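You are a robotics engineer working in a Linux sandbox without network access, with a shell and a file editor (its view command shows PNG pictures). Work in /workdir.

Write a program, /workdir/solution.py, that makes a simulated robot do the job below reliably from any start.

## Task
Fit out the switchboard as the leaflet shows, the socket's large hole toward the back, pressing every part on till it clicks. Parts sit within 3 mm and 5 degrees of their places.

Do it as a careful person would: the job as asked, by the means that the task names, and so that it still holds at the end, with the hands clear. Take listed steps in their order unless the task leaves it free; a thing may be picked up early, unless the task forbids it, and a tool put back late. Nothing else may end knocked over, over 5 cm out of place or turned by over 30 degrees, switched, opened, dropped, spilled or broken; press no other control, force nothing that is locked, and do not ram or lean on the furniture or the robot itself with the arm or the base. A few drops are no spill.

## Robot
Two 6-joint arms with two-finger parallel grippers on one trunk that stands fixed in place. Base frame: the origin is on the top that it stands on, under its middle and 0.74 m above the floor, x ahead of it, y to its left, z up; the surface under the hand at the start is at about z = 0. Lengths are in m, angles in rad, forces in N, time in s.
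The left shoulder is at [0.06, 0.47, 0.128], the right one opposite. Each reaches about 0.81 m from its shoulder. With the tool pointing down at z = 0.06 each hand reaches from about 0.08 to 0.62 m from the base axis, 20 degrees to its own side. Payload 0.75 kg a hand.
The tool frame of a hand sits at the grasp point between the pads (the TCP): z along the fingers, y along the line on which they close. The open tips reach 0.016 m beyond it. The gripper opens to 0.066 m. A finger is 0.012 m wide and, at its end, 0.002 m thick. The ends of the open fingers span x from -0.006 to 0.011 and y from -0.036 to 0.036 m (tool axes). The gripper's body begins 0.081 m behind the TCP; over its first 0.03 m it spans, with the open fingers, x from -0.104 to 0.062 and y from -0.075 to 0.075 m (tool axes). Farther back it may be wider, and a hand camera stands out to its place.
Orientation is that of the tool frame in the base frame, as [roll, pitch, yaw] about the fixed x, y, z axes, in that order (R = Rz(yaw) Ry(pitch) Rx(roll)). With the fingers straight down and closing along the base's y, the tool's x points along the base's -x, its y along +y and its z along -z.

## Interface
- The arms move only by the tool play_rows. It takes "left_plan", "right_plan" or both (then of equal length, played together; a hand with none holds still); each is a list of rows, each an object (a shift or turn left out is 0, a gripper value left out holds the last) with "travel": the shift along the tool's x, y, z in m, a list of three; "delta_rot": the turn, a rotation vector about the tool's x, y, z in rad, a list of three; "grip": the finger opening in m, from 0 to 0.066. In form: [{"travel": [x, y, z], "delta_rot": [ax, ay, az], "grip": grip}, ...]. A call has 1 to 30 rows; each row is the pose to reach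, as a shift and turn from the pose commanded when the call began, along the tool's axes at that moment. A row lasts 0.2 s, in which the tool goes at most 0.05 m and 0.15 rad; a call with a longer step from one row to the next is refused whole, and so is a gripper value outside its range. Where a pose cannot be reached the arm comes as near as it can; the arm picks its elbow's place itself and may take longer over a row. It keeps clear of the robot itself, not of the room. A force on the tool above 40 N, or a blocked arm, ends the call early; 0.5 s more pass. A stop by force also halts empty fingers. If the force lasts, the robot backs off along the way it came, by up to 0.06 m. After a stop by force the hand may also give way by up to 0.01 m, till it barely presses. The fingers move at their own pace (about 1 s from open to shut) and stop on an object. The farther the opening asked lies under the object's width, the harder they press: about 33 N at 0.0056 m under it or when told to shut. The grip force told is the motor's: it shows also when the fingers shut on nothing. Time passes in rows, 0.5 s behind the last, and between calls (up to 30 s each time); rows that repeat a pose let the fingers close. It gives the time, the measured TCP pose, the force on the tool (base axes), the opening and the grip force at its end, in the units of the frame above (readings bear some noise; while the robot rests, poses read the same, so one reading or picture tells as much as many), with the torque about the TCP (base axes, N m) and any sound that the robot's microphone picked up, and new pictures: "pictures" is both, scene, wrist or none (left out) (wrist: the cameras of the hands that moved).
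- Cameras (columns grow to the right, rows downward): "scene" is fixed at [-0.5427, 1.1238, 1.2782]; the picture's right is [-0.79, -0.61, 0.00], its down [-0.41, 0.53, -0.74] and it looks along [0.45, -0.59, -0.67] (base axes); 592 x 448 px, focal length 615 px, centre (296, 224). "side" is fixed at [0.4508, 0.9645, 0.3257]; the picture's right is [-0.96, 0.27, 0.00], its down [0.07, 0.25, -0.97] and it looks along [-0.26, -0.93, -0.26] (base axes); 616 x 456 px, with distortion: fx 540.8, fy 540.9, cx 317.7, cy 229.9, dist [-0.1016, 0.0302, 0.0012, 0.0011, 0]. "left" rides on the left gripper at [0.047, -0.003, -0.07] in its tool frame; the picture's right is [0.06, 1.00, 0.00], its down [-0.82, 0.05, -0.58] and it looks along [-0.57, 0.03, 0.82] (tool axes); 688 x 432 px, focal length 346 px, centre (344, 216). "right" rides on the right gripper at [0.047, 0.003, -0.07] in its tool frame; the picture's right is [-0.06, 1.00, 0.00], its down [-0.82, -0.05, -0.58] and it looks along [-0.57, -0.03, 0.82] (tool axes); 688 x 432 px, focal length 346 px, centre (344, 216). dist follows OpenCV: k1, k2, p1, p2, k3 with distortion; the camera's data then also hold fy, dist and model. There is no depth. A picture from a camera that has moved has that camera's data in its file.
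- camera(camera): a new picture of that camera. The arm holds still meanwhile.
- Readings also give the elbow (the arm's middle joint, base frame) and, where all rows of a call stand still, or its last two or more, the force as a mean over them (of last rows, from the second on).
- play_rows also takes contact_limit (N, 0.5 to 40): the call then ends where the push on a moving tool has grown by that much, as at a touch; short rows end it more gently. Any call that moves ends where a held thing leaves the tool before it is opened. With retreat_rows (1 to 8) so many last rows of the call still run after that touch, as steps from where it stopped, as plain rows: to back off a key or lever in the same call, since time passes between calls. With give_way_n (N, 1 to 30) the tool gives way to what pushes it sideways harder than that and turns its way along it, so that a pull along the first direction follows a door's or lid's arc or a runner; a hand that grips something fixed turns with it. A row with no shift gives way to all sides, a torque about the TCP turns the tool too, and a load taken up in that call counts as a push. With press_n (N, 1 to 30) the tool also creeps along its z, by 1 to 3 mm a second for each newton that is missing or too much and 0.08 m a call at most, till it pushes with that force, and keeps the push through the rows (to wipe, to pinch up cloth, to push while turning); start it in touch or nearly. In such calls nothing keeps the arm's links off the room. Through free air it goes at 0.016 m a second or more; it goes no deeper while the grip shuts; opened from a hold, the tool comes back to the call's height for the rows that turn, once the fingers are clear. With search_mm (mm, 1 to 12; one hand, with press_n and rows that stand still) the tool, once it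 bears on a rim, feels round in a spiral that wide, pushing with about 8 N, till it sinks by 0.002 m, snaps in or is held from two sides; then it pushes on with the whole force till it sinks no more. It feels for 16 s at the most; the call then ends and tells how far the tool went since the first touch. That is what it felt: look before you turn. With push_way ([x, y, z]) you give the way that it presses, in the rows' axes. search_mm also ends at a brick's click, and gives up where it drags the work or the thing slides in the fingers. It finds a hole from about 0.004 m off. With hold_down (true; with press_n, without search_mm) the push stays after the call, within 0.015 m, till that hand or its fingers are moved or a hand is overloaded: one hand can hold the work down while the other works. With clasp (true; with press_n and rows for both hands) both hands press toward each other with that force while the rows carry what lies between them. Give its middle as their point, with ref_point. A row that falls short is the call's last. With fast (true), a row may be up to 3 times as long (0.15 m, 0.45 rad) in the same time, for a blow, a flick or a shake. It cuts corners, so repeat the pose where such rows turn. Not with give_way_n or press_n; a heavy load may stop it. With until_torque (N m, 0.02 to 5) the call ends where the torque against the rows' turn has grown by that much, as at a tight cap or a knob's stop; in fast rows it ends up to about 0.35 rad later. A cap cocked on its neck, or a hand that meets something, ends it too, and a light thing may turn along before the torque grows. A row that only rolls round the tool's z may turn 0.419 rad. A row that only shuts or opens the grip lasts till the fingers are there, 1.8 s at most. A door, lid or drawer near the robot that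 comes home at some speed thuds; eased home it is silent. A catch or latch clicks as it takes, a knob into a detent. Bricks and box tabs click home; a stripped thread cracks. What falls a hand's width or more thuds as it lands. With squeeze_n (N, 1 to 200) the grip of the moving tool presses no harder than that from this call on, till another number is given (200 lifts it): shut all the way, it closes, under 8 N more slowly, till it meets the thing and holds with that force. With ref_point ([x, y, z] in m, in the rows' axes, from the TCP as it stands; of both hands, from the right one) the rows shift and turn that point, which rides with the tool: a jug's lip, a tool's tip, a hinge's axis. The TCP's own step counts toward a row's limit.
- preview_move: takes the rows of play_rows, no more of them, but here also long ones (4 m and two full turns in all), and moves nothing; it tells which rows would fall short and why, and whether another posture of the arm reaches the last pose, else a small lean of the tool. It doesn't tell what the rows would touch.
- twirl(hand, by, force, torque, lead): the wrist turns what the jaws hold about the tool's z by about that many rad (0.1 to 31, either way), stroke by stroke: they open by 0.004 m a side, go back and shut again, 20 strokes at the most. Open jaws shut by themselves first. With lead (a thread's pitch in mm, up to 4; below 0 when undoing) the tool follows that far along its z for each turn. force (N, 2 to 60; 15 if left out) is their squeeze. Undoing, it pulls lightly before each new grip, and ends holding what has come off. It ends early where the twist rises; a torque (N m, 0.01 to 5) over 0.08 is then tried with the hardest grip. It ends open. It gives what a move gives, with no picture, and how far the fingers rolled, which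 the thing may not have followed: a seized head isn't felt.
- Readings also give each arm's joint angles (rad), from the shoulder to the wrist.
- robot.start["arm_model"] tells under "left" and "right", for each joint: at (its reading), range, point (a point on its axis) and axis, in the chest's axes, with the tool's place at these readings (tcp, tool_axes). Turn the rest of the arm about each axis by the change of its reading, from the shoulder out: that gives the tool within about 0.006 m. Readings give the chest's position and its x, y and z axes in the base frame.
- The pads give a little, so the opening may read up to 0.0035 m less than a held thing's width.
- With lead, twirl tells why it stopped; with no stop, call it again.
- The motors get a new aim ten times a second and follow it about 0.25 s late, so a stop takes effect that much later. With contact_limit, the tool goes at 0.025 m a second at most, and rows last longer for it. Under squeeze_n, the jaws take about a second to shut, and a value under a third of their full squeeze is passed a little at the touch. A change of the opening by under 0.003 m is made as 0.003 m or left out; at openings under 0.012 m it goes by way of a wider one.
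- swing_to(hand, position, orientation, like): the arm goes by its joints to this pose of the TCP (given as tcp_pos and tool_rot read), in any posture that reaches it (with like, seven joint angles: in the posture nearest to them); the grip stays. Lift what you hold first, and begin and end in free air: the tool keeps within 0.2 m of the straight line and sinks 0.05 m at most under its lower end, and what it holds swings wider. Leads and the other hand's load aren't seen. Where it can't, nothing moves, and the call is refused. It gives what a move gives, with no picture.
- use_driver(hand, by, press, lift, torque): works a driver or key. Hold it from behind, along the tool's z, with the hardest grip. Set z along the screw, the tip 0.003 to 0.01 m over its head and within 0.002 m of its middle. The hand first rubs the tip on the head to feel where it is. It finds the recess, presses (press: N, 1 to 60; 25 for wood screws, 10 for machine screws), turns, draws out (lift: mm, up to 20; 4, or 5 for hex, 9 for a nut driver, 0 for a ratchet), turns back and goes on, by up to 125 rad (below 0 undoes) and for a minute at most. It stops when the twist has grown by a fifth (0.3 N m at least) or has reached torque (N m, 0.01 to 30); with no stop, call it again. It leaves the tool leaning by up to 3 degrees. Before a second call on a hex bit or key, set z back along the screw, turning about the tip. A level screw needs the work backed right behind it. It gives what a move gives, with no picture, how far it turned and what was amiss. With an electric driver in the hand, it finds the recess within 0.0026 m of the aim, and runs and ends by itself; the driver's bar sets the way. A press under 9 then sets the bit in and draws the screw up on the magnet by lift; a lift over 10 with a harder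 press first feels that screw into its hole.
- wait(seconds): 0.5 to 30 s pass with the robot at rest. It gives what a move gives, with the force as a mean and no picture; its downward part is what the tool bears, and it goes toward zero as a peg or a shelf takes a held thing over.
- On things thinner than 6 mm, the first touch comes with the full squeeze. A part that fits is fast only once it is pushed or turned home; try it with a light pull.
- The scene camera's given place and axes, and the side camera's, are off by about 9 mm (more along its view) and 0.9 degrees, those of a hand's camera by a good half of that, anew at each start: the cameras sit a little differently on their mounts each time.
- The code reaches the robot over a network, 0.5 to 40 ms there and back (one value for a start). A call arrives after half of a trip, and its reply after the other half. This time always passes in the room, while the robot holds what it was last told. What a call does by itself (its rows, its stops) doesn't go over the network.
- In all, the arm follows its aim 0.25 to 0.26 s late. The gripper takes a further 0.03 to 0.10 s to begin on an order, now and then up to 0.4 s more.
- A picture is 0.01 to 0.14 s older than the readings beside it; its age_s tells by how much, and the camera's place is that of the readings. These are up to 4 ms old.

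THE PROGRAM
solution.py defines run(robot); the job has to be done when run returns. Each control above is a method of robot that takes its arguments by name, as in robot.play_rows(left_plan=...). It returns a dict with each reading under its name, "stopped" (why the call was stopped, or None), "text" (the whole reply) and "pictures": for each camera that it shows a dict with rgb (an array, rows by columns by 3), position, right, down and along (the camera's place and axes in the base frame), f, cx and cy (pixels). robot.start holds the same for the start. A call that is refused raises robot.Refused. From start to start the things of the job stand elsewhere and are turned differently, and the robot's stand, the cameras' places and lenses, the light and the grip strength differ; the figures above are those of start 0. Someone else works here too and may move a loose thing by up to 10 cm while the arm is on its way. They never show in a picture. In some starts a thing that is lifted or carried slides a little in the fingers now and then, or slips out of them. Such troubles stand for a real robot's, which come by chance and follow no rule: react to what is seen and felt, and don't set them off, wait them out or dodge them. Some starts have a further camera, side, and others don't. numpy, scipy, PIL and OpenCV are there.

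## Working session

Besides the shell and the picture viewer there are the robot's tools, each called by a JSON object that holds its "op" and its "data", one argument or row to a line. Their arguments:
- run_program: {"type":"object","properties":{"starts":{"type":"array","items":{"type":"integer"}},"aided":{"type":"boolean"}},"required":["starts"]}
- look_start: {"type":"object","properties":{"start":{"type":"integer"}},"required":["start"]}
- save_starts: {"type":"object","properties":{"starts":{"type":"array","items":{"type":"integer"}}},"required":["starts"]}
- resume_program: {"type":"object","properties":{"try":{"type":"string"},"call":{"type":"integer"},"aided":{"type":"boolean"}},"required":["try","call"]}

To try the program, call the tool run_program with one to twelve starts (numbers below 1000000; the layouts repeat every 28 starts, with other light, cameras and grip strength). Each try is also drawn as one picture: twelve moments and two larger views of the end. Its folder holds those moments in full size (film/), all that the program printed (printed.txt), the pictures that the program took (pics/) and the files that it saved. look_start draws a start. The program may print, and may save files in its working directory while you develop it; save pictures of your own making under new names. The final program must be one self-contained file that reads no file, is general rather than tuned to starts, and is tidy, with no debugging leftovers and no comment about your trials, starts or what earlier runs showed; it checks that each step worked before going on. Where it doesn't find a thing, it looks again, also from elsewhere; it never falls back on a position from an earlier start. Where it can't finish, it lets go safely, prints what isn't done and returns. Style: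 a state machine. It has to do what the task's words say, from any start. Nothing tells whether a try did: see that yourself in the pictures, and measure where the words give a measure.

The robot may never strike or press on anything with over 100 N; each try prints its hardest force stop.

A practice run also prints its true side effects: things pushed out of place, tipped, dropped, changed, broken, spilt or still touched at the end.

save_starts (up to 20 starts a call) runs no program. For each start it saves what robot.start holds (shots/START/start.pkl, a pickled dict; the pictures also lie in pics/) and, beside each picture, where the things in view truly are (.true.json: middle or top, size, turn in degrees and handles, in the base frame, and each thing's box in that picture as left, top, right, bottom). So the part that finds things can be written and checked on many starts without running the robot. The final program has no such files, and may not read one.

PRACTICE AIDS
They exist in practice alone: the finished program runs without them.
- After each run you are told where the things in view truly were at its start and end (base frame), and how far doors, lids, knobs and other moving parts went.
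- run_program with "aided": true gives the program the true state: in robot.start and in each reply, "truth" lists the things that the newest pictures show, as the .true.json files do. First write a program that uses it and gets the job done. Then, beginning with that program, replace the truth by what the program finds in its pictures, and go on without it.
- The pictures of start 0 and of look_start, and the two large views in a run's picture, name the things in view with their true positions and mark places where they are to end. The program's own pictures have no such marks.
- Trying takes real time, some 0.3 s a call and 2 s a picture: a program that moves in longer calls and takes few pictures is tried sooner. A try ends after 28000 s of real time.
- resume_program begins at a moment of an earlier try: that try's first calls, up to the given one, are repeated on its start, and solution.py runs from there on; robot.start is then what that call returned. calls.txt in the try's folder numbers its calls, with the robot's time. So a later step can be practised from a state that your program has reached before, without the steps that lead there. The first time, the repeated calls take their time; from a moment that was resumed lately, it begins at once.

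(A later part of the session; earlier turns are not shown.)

```bash
cd /workdir; ls runs/004_start20 runs/004_start20/pics | head -70; head -75 runs/004_start20/printed.txt | cut -c1-260
```

```text
runs/004_start20:
calls.txt
film
film.png
log.pkl
pics
printed.txt
solution.py

runs/004_start20/pics:
000_left.json
000_left.png
000_right.json
000_right.png
000_scene.json
000_scene.png
000_side.json
000_side.png
002_right.json
002_right.png
003_right.json
003_right.png
004_right.json
004_right.png
006_right.json
006_right.png
007_right.json
007_right.png
008_right.json
008_right.png
009_right.json
009_right.png
011_right.json
011_right.png
012_right.json
012_right.png
014_right.json
014_right.png
015_right.json
015_right.png
016_right.json
016_right.png
017_right.json
017_right.png
019_right.json
019_right.png
020_right.json
020_right.png
021_right.json
021_right.png
022_right.json
022_right.png
024_left.json
024_left.png
025_left.json
025_left.png
027_left.json
027_left.png
028_left.json
028_left.png
029_left.json
029_left.png
030_left.json
030_left.png
/workdir/runs/004_start20 ['stopped', 'text', 't', 'left_tcp_pos', 'left_tool_rot', 'left_wrist_force', 'left_moment', 'left_opening', 'left_gripper_force', 'left_joint angles', 'left_elbow', 'right_tcp_pos', 'right_tool_rot', 'right_wrist_force', 'right_momen
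1  left t 1.8 cmd [280. 300. 200.] err [ 0.6 -1.7  0.3] [ 0.2  0.1 -0. ] F [3.5, -3.1, 2.5] op 0.066 0.0 None None w0.9
2  right t 3.5 cmd [330. -60. 270.] err [-1.7 -0.7  1. ] [-0.2 -0.1  0.2] F [-4.4, -7.5, -3.5] op 0.066 0.1 None None w1.6
3  right t 5.0 cmd [ 330. -150.  270.] err [ 0.6  2.7 -4.5] [-0.9  0.1 -0.1] F [4.0, 6.2, 3.8] op 0.066 0.0 None None w1.2
4  right t 6.5 cmd [ 330. -240.  270.] err [ 0.1  1.  -2.3] [-0.5  0.2 -0.2] F [3.8, 4.1, 2.9] op 0.066 0.0 None None w1.2
t: 6.5
left_tcp_pos: [0.2797, 0.2994, 0.1997]
left_tool_rot: [3.142, 0.0, 3.142]
left_wrist_force: [3.6, -2.8, 2.0]
left_mean force: [3.59, -2.87, 1.48]
left_moment: [0.17, 0.09, 0.01]
left_opening: 0.066
left_gripper_force: 0.2
left_joint angles: [0.66, -0.262, 0.0, 1.946, 0.002, 1.459, 0.658]
left_elbow: [0.0441, 0.4821, 0.4331]
right_tcp_pos: [0.3301, -0.239, 0.2677]
right_tool_rot: [-3.133, 0.26, 2.965]
right_wrist_force: [3.8, 4.1, 2.9]
right_mean force: [3.42, 4.18, 2.77]
right_moment: [-0.19, 0.1, -0.02]
right_opening: 0.066
right_gripper_force: 0.0
right_joint angles: [0.833, -0.103, 0.0, 1.581, -0.223, 1.532, 1.002]
right_elbow: [0.0789, -0.4489, 0.4331]
right joints allow a turn about the tool's z of: [1.92, -4.014]
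chest position: [-0.0001, -0.0001, 0.128]
chest axes: [[1.0, 0.0, 0.0], [0.0, 1.0, 0.0], [0.0, 0.0, 1.0]]
head pan, tilt: [-0.072, 1.065]
['stopped', 'text', 't', 'left_tcp_pos', 'left_tool_rot', 'left_wrist_force', 'left_mean force', 'left_moment', 'left_opening', 'left_gripper_force', 'left_joint angles', 'left_elbow', 'right_tcp_pos', 'right_tool_rot', 'right_wrist_force', 'right_mean force',
5  right t 8.0 cmd [ 340. -220.  190.] err [-0.1 -0.9  4.4] [ 0.4 -0.4 -0.2] F [0.6, 0.7, 3.1] op 0.066 0.1 None None w1.4
6  right t 9.3 cmd [ 340. -150.  190.] err [-0.4 -2.3  0.4] [ 0.  -0.1  0. ] F [-3.2, -4.2, -1.6] op 0.066 0.1 None None w1.1
7  right t 10.9 cmd [340. -60. 190.] err [-0.8 -0.5 -0.1] [-0.1 -0.2  0.1] F [-3.4, -7.2, -2.7] op 0.066 0.0 None None w1.2
8  right t 13.0 cmd [290. -43. 130.] err [-0.2 -0.2  1.6] [-0.3 -0.7 -0.1] F [-5.4, -7.2, -2.6] op 0.066 0.0 None None w1.8
9  right t 14.7 cmd [290. -43. 100.] err [ 0.7  0.  -9.3] [-1.   0.4  0.2] F [4.7, 9.1, -0.4] op 0.066 0.0 None None w1.4
10  right t 18.4 cmd [290. -43. 130.] err [  0.5  -1.7 -12. ] [-1.6  0.6 -0.3] F [-0.3, -0.2, -3.2] op 0.066 0.1 None None w2.2
11  right t 19.8 cmd [330. -43.  80.] err [-0.9 -3.4  0.2] [-0.7  0.1 -0.2] F [-3.7, -6.1, 0.1] op 0.066 0.1 None None w1.1
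12  right t 21.1 cmd [255. -43.  80.] err [-0.4 -0.9 -9.3] [-1.4  0.3  0.3] F [3.9, 7.5, -0.8] op 0.066 0.0 None None w1.1
13  right t 22.8 cmd [ 250. -200.   80.] err [-0.1  0.4 -2. ] [-0.7  0.2 -0. ] F [3.0, 4.2, -0.2] op 0.066 0.2 None None w1.2
14  right t 24.3 cmd [ 250. -290.   80.] err [ 0.5  0.5 -1.2] [-0.4  0.1 -0. ] F [3.5, 3.6, -0.1] op 0.066 0.0 None None w1.1
15  right t 25.7 cmd [ 250. -360.   80.] err [ 1.1  2.1 -0.1] [ 0.2 -0.3 -0. ] F [3.7, 1.8, -0.1] op 0.066 0.0 None None w1.5
16  right t 27.2 cmd [ 330. -420.   80.] err [-3.5  1.7  0.8] [ 0.4  0.  -0. ] F [-3.9, -0.7, -0.8] op 0.066 0.1 None None w1.2
17  right t 29.3 cmd [ 300. -300.  250.] err [-1.6 -1.4 -0.3] [ 0.3 -0.  -0.1] F [-2.9, -3.6, -2.4] op 0.066 0.1 None None w1.9
18  right t 33.0 cmd [ 250. -300.  250.] err [ 1.2  0.  -0.9] [0.1 0.1 0.6] F [4.3, 2.4, 2.7] op 0.066 0.1 None None w2.6
19  left t 34.8 cmd [250. 250. 250.] err [-1.5  3.2  0.1] [-0.2 -0.6 -0.1] F [-3.5, 2.4, -3.1] op 0.066 0.0 None None w1.7
20  left t 38.5 cmd [250. 300.  80.] err [ 0.2 -1.8  0. ] [-0.   0.2  0.2] F [3.7, -3.2, 0.2] op 0.066 0.0 None None w3.5
21  left t 39.8 cmd [250. 220.  80.] err [-0.6  1.1  1.7] [-0.6 -0.2 -0.1] F [-2.5, 2.8, -0.7] op 0.066 0.1 None None w1.3
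22  left t 41.3 cmd [250. 130.  80.] err [-0.6  2.1  2.1] [-0.4 -0.3 -0.2] F [-2.1, 5.1, -0.6] op 0.066 0.0 None None w1.2
23  left t 43.2 cmd [250. 130. 120.] err [-0.5  2.1 -6. ] [ 0.8  0.3 -0.1] F [-0.6, -1.5, -4.0] op 0.0 24.4 None None w1.4
24  left t 45.8 cmd [250. 130. 120.] err [-0.2  1.5 -3.8] [ 0.8  0.3 -0.2] F [-0.3, -0.7, -2.5] op 0.045 0.1 None None w2.3
25  left t 46.5 cmd [252. 130. 120.] err [-2.2  1.4 -3.5] [ 0.8  0.3 -0.1] F [-1.2, 1.2, -1.7] op 0.045 0.0 None None w0.6
26  left t 47.2 cmd [254. 130. 120.] err [-2.2  1.5 -2.6] [ 0.6  0.2 -0.1] F [-1.1, 2.1, -1.7] op 0.045 0.0 None None w0.6
27  left t 47.9 cmd [256. 130. 120.] err [-2.4  2.  -2.1] [ 0.5  0.1 -0.1] F [-1.6, 2.2, -2.2] op 0.045 0.0 None None w0.6
28  left t 48.6 cmd [258. 130. 120.] err [-2.2  1.5 -0.6] [ 0.2  0.  -0.1] F [-1.7, 3.3, -1.3] op 0.045 0.0 None None w0.6
29  left t 49.3 cmd [260. 130. 120.] err [-2.3  1.7  0.2] [ 0.1 -0.1 -0.1] F [-0.7, 3.8, -1.4] op 0.045 0.0 None None w0.5
30  left t 50.0 cmd [258. 130. 120.] err [-0.2  1.6  0.2] [ 0.1 -0.1 -0.1] F [0.4, 1.4, 0.0] op 0.045 0.1 None None w0.5
31  left t 50.8 cmd [256. 130. 120.] err [0.5 0.9 0.3] [ 0.1 -0.1 -0.1] F [0.9, -1.7, 0.4] op 0.045 0.1 None None w0.6
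32  left t 51.5 cmd [254. 130. 120.] err [ 1.2 -0.2  0.3] [ 0.1 -0.1 -0.1] F [0.7, -2.9, 0.6] op 0.045 0.0 None None w0.7
33  left t 52.2 cmd [252. 130. 120.] err [ 1.2 -0.1 -0.6] [ 0.2  0.  -0.1] F [2.4, -3.8, 1.0] op 0.045 0.1 None None w0.6
34  left t 52.9 cmd [250. 130. 120.] err [ 1.5 -0.4 -1.1] [ 0.3  0.  -0.1] F [3.1, -3.9, 0.9] op 0.045 0.1 None None w0.6
35  left t 53.6 cmd [248. 130. 120.] err [ 1.3 -0.5 -2.6] [ 0.4  0.1 -0.2] F [3.1, -4.9, 0.3] op 0.045 0.0 None None w0.7
36  left t 54.3 cmd [246. 130. 120.] err [ 1.1 -0.5 -3.6] [ 0.6  0.1 -0.2] F [1.6, -6.3, -0.2] op 0.045 0.0 None None w0.6
37  left t 55.0 cmd [246. 132. 120.] err [ 0.4 -1.3 -3.1] [ 0.6  0.1 -0.2] F [3.4, -6.3, 0.9] op 0.045 0.1 None None w0.6
38  left t 55.8 cmd [246. 134. 120.] err [-0.4 -1.8 -3.4] [ 0.6  0.2 -0.2] F [2.6, -5.8, 0.4] op 0.045 0.0 None None w0.6
39  left t 56.5 cmd [246. 136. 120.] err [-0.4 -1.6 -2.7] [ 0.5  0.1 -0.2] F [3.8, -5.3, 1.0] op 0.045 0.0 None None w0.5
40  left t 57.2 cmd [246. 138. 120.] err [-0.5 -1.6 -2.5] [ 0.5  0.1 -0.2] F [3.3, -6.0, 1.1] op 0.045 0.1 None None w0.7
41  left t 57.9 cmd [246. 140. 120.] err [ 0.  -1.3 -2.6] [ 0.5  0.  -0.1] F [3.7, -5.5, 0.2] op 0.045 0.0 None None w0.5
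42  left t 58.6 cmd [246. 138. 120.] err [ 0.   0.8 -2.6] [ 0.5  0.  -0.1] F [1.6, -2.1, -0.6] op 0.045 0.2 None None w0.6
43  left t 59.3 cmd [246. 136. 120.] err [-0.7  2.3 -2.4] [ 0.5  0.1 -0.2] F [-0.9, 1.7, -0.4] op 0.045 0.1 None None w0.6
44  left t 60.0 cmd [246. 134. 120.] err [-0.6  2.8 -1.6] [ 0.4 -0.  -0.2] F [-1.1, 4.1, -0.8] op 0.045 0.1 None None w0.5
45  left t 60.7 cmd [246. 132. 120.] err [-0.4  2.5  0.6] [-0.  -0.2 -0.2] F [-2.0, 4.3, -0.6] op 0.045 0.0 None None w0.6
46  left t 61.5 cmd [246. 130. 120.] err [0.1 2.4 0.9] [-0.2 -0.3 -0.2] F [-2.2, 5.2, -1.5] op 0.045 0.0 None None w0.4
47  left t 62.2 cmd [246. 128. 120.] err [-0.6  2.2  1.5] [-0.2 -0.3 -0.2] F [-2.2, 5.2, -1.3] op 0.045 0.0 None None w0.6
48  left t 62.9 cmd [246. 126. 120.] err [0.  2.  1.8] [-0.2 -0.3 -0.2] F [-2.8, 4.8, -1.4] op 0.045 0.1 None None w0.8
49  left t 63.6 cmd [246. 126. 122.] err [0.2 1.6 1.1] [-0.2 -0.3 -0.2] F [-2.9, 4.5, -0.7] op 0.045 0.1 None None w0.5
50  left t 64.3 cmd [246. 126. 124.] err [ 0.   1.9 -0.5] [-0.1 -0.2 -0.2] F [-2.1, 4.0, -1.4] op 0.045 0.0 None None w0.5
```

```bash
cd /workdir && cat > dev/mont.py <<'E'
import sys,cv2,numpy as np,glob
# usage: mont.py out cols scale rot180 files...
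out,cols,sc,rot=sys.argv[1],int(sys.argv[2]),float(sys.argv[3]),int(sys.argv[4])
ims=[]
for f in sys.argv[5:]:
    im=cv2.imread(f)
    if rot: im=im[::-1,::-1].copy()
    im=cv2.resize(im,None,fx=sc,fy=sc,interpolation=cv2.INTER_CUBIC if sc>1 else cv2.INTER_AREA)
    cv2.putText(im,f.split('/')[-1][:-4],(5,18),0,0.55,(0,0,255),1)
    ims.append(im)
h=max(i.shape[0] for i in ims);w=max(i.shape[1] for i in ims)
ims=[cv2.copyMakeBorder(i,0,h-i.shape[0],0,w-i.shape[1],0) for i in ims]
while len(ims)%cols: ims.append(np.zeros_like(ims[0]))
cv2.imwrite(out,np.vstack([np.hstack(ims[i:i+cols]) for i in range(0,len(ims),cols)]))
E
P=runs/004_start20/pics; python3 dev/mont.py /tmp/a.png 2 1.3 1 $P/002_right.png $P/003_right.png $P/004_right.png $P/006_right.png $P/007_right.png $P/008_right.png
```

```text
(no output)
```

View /tmp/a.png

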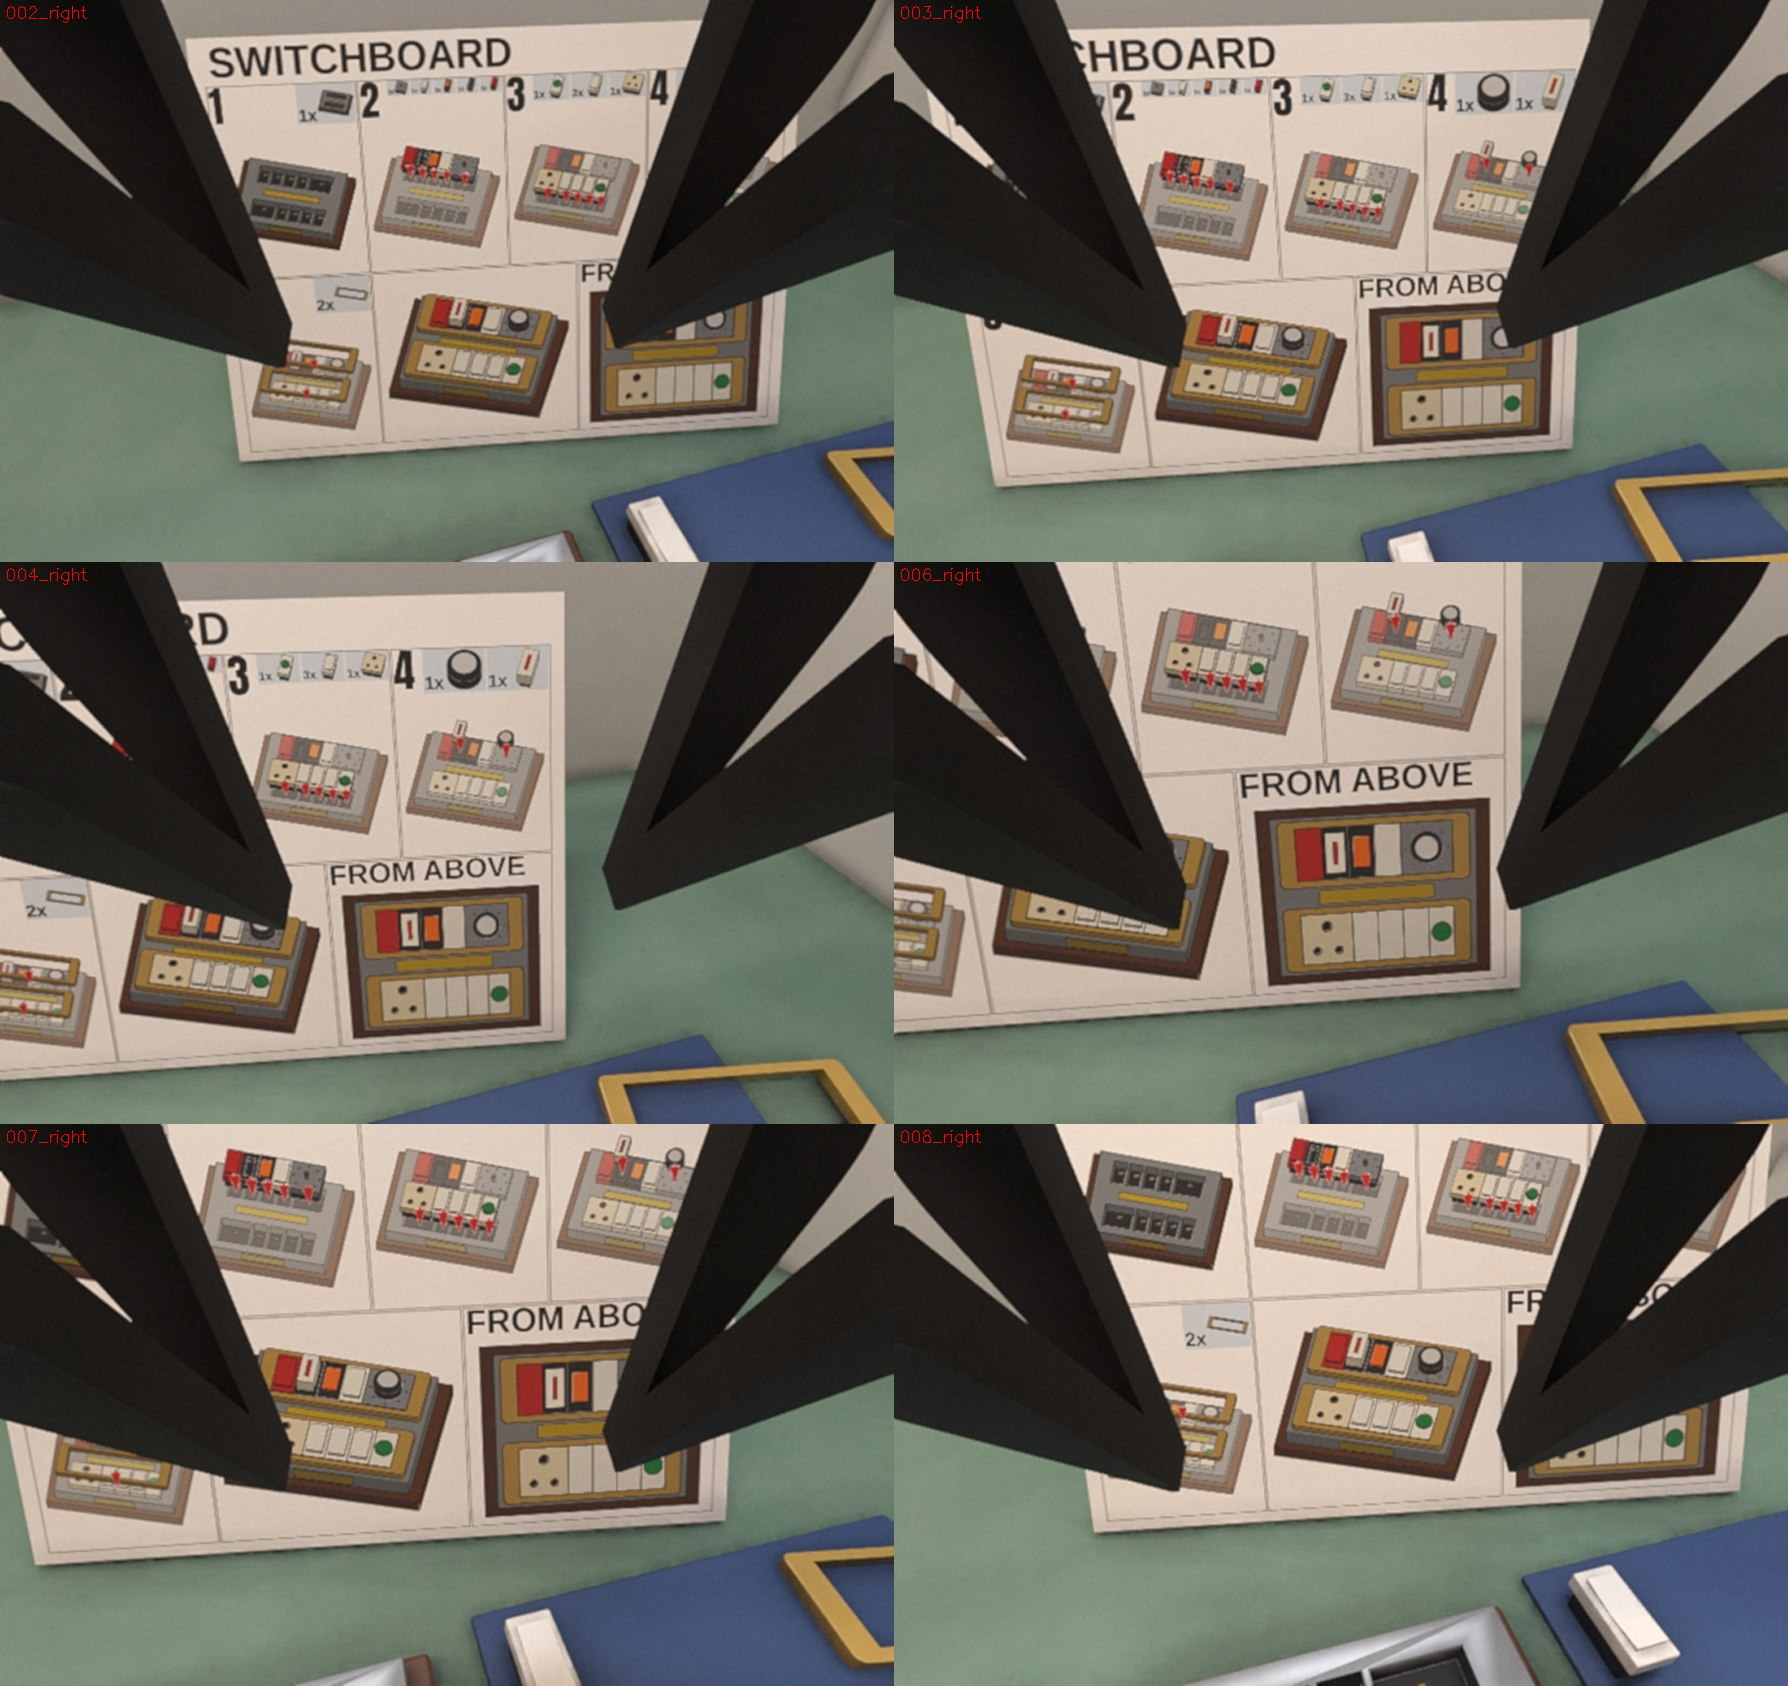

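```bash
cd /workdir && P=runs/004_start20/pics; python3 dev/mont.py /tmp/a.png 2 1.3 1 $P/009_right.png $P/011_right.png $P/012_right.png $P/014_right.png $P/015_right.png $P/016_right.png;  python3 dev/mont.py /tmp/b.png 2 1.3 1 $P/017_right.png $P/019_right.png $P/020_right.png $P/021_right.png $P/022_right.png $P/024_left.png;  python3 dev/mont.py /tmp/c.png 2 1.3 1 $P/025_left.png $P/027_left.png $P/028_left.png $P/029_left.png $P/030_left.png; ls $P | tail -8
```

```text
027_left.json
027_left.png
028_left.json
028_left.png
029_left.json
029_left.png
030_left.json
030_left.png
```

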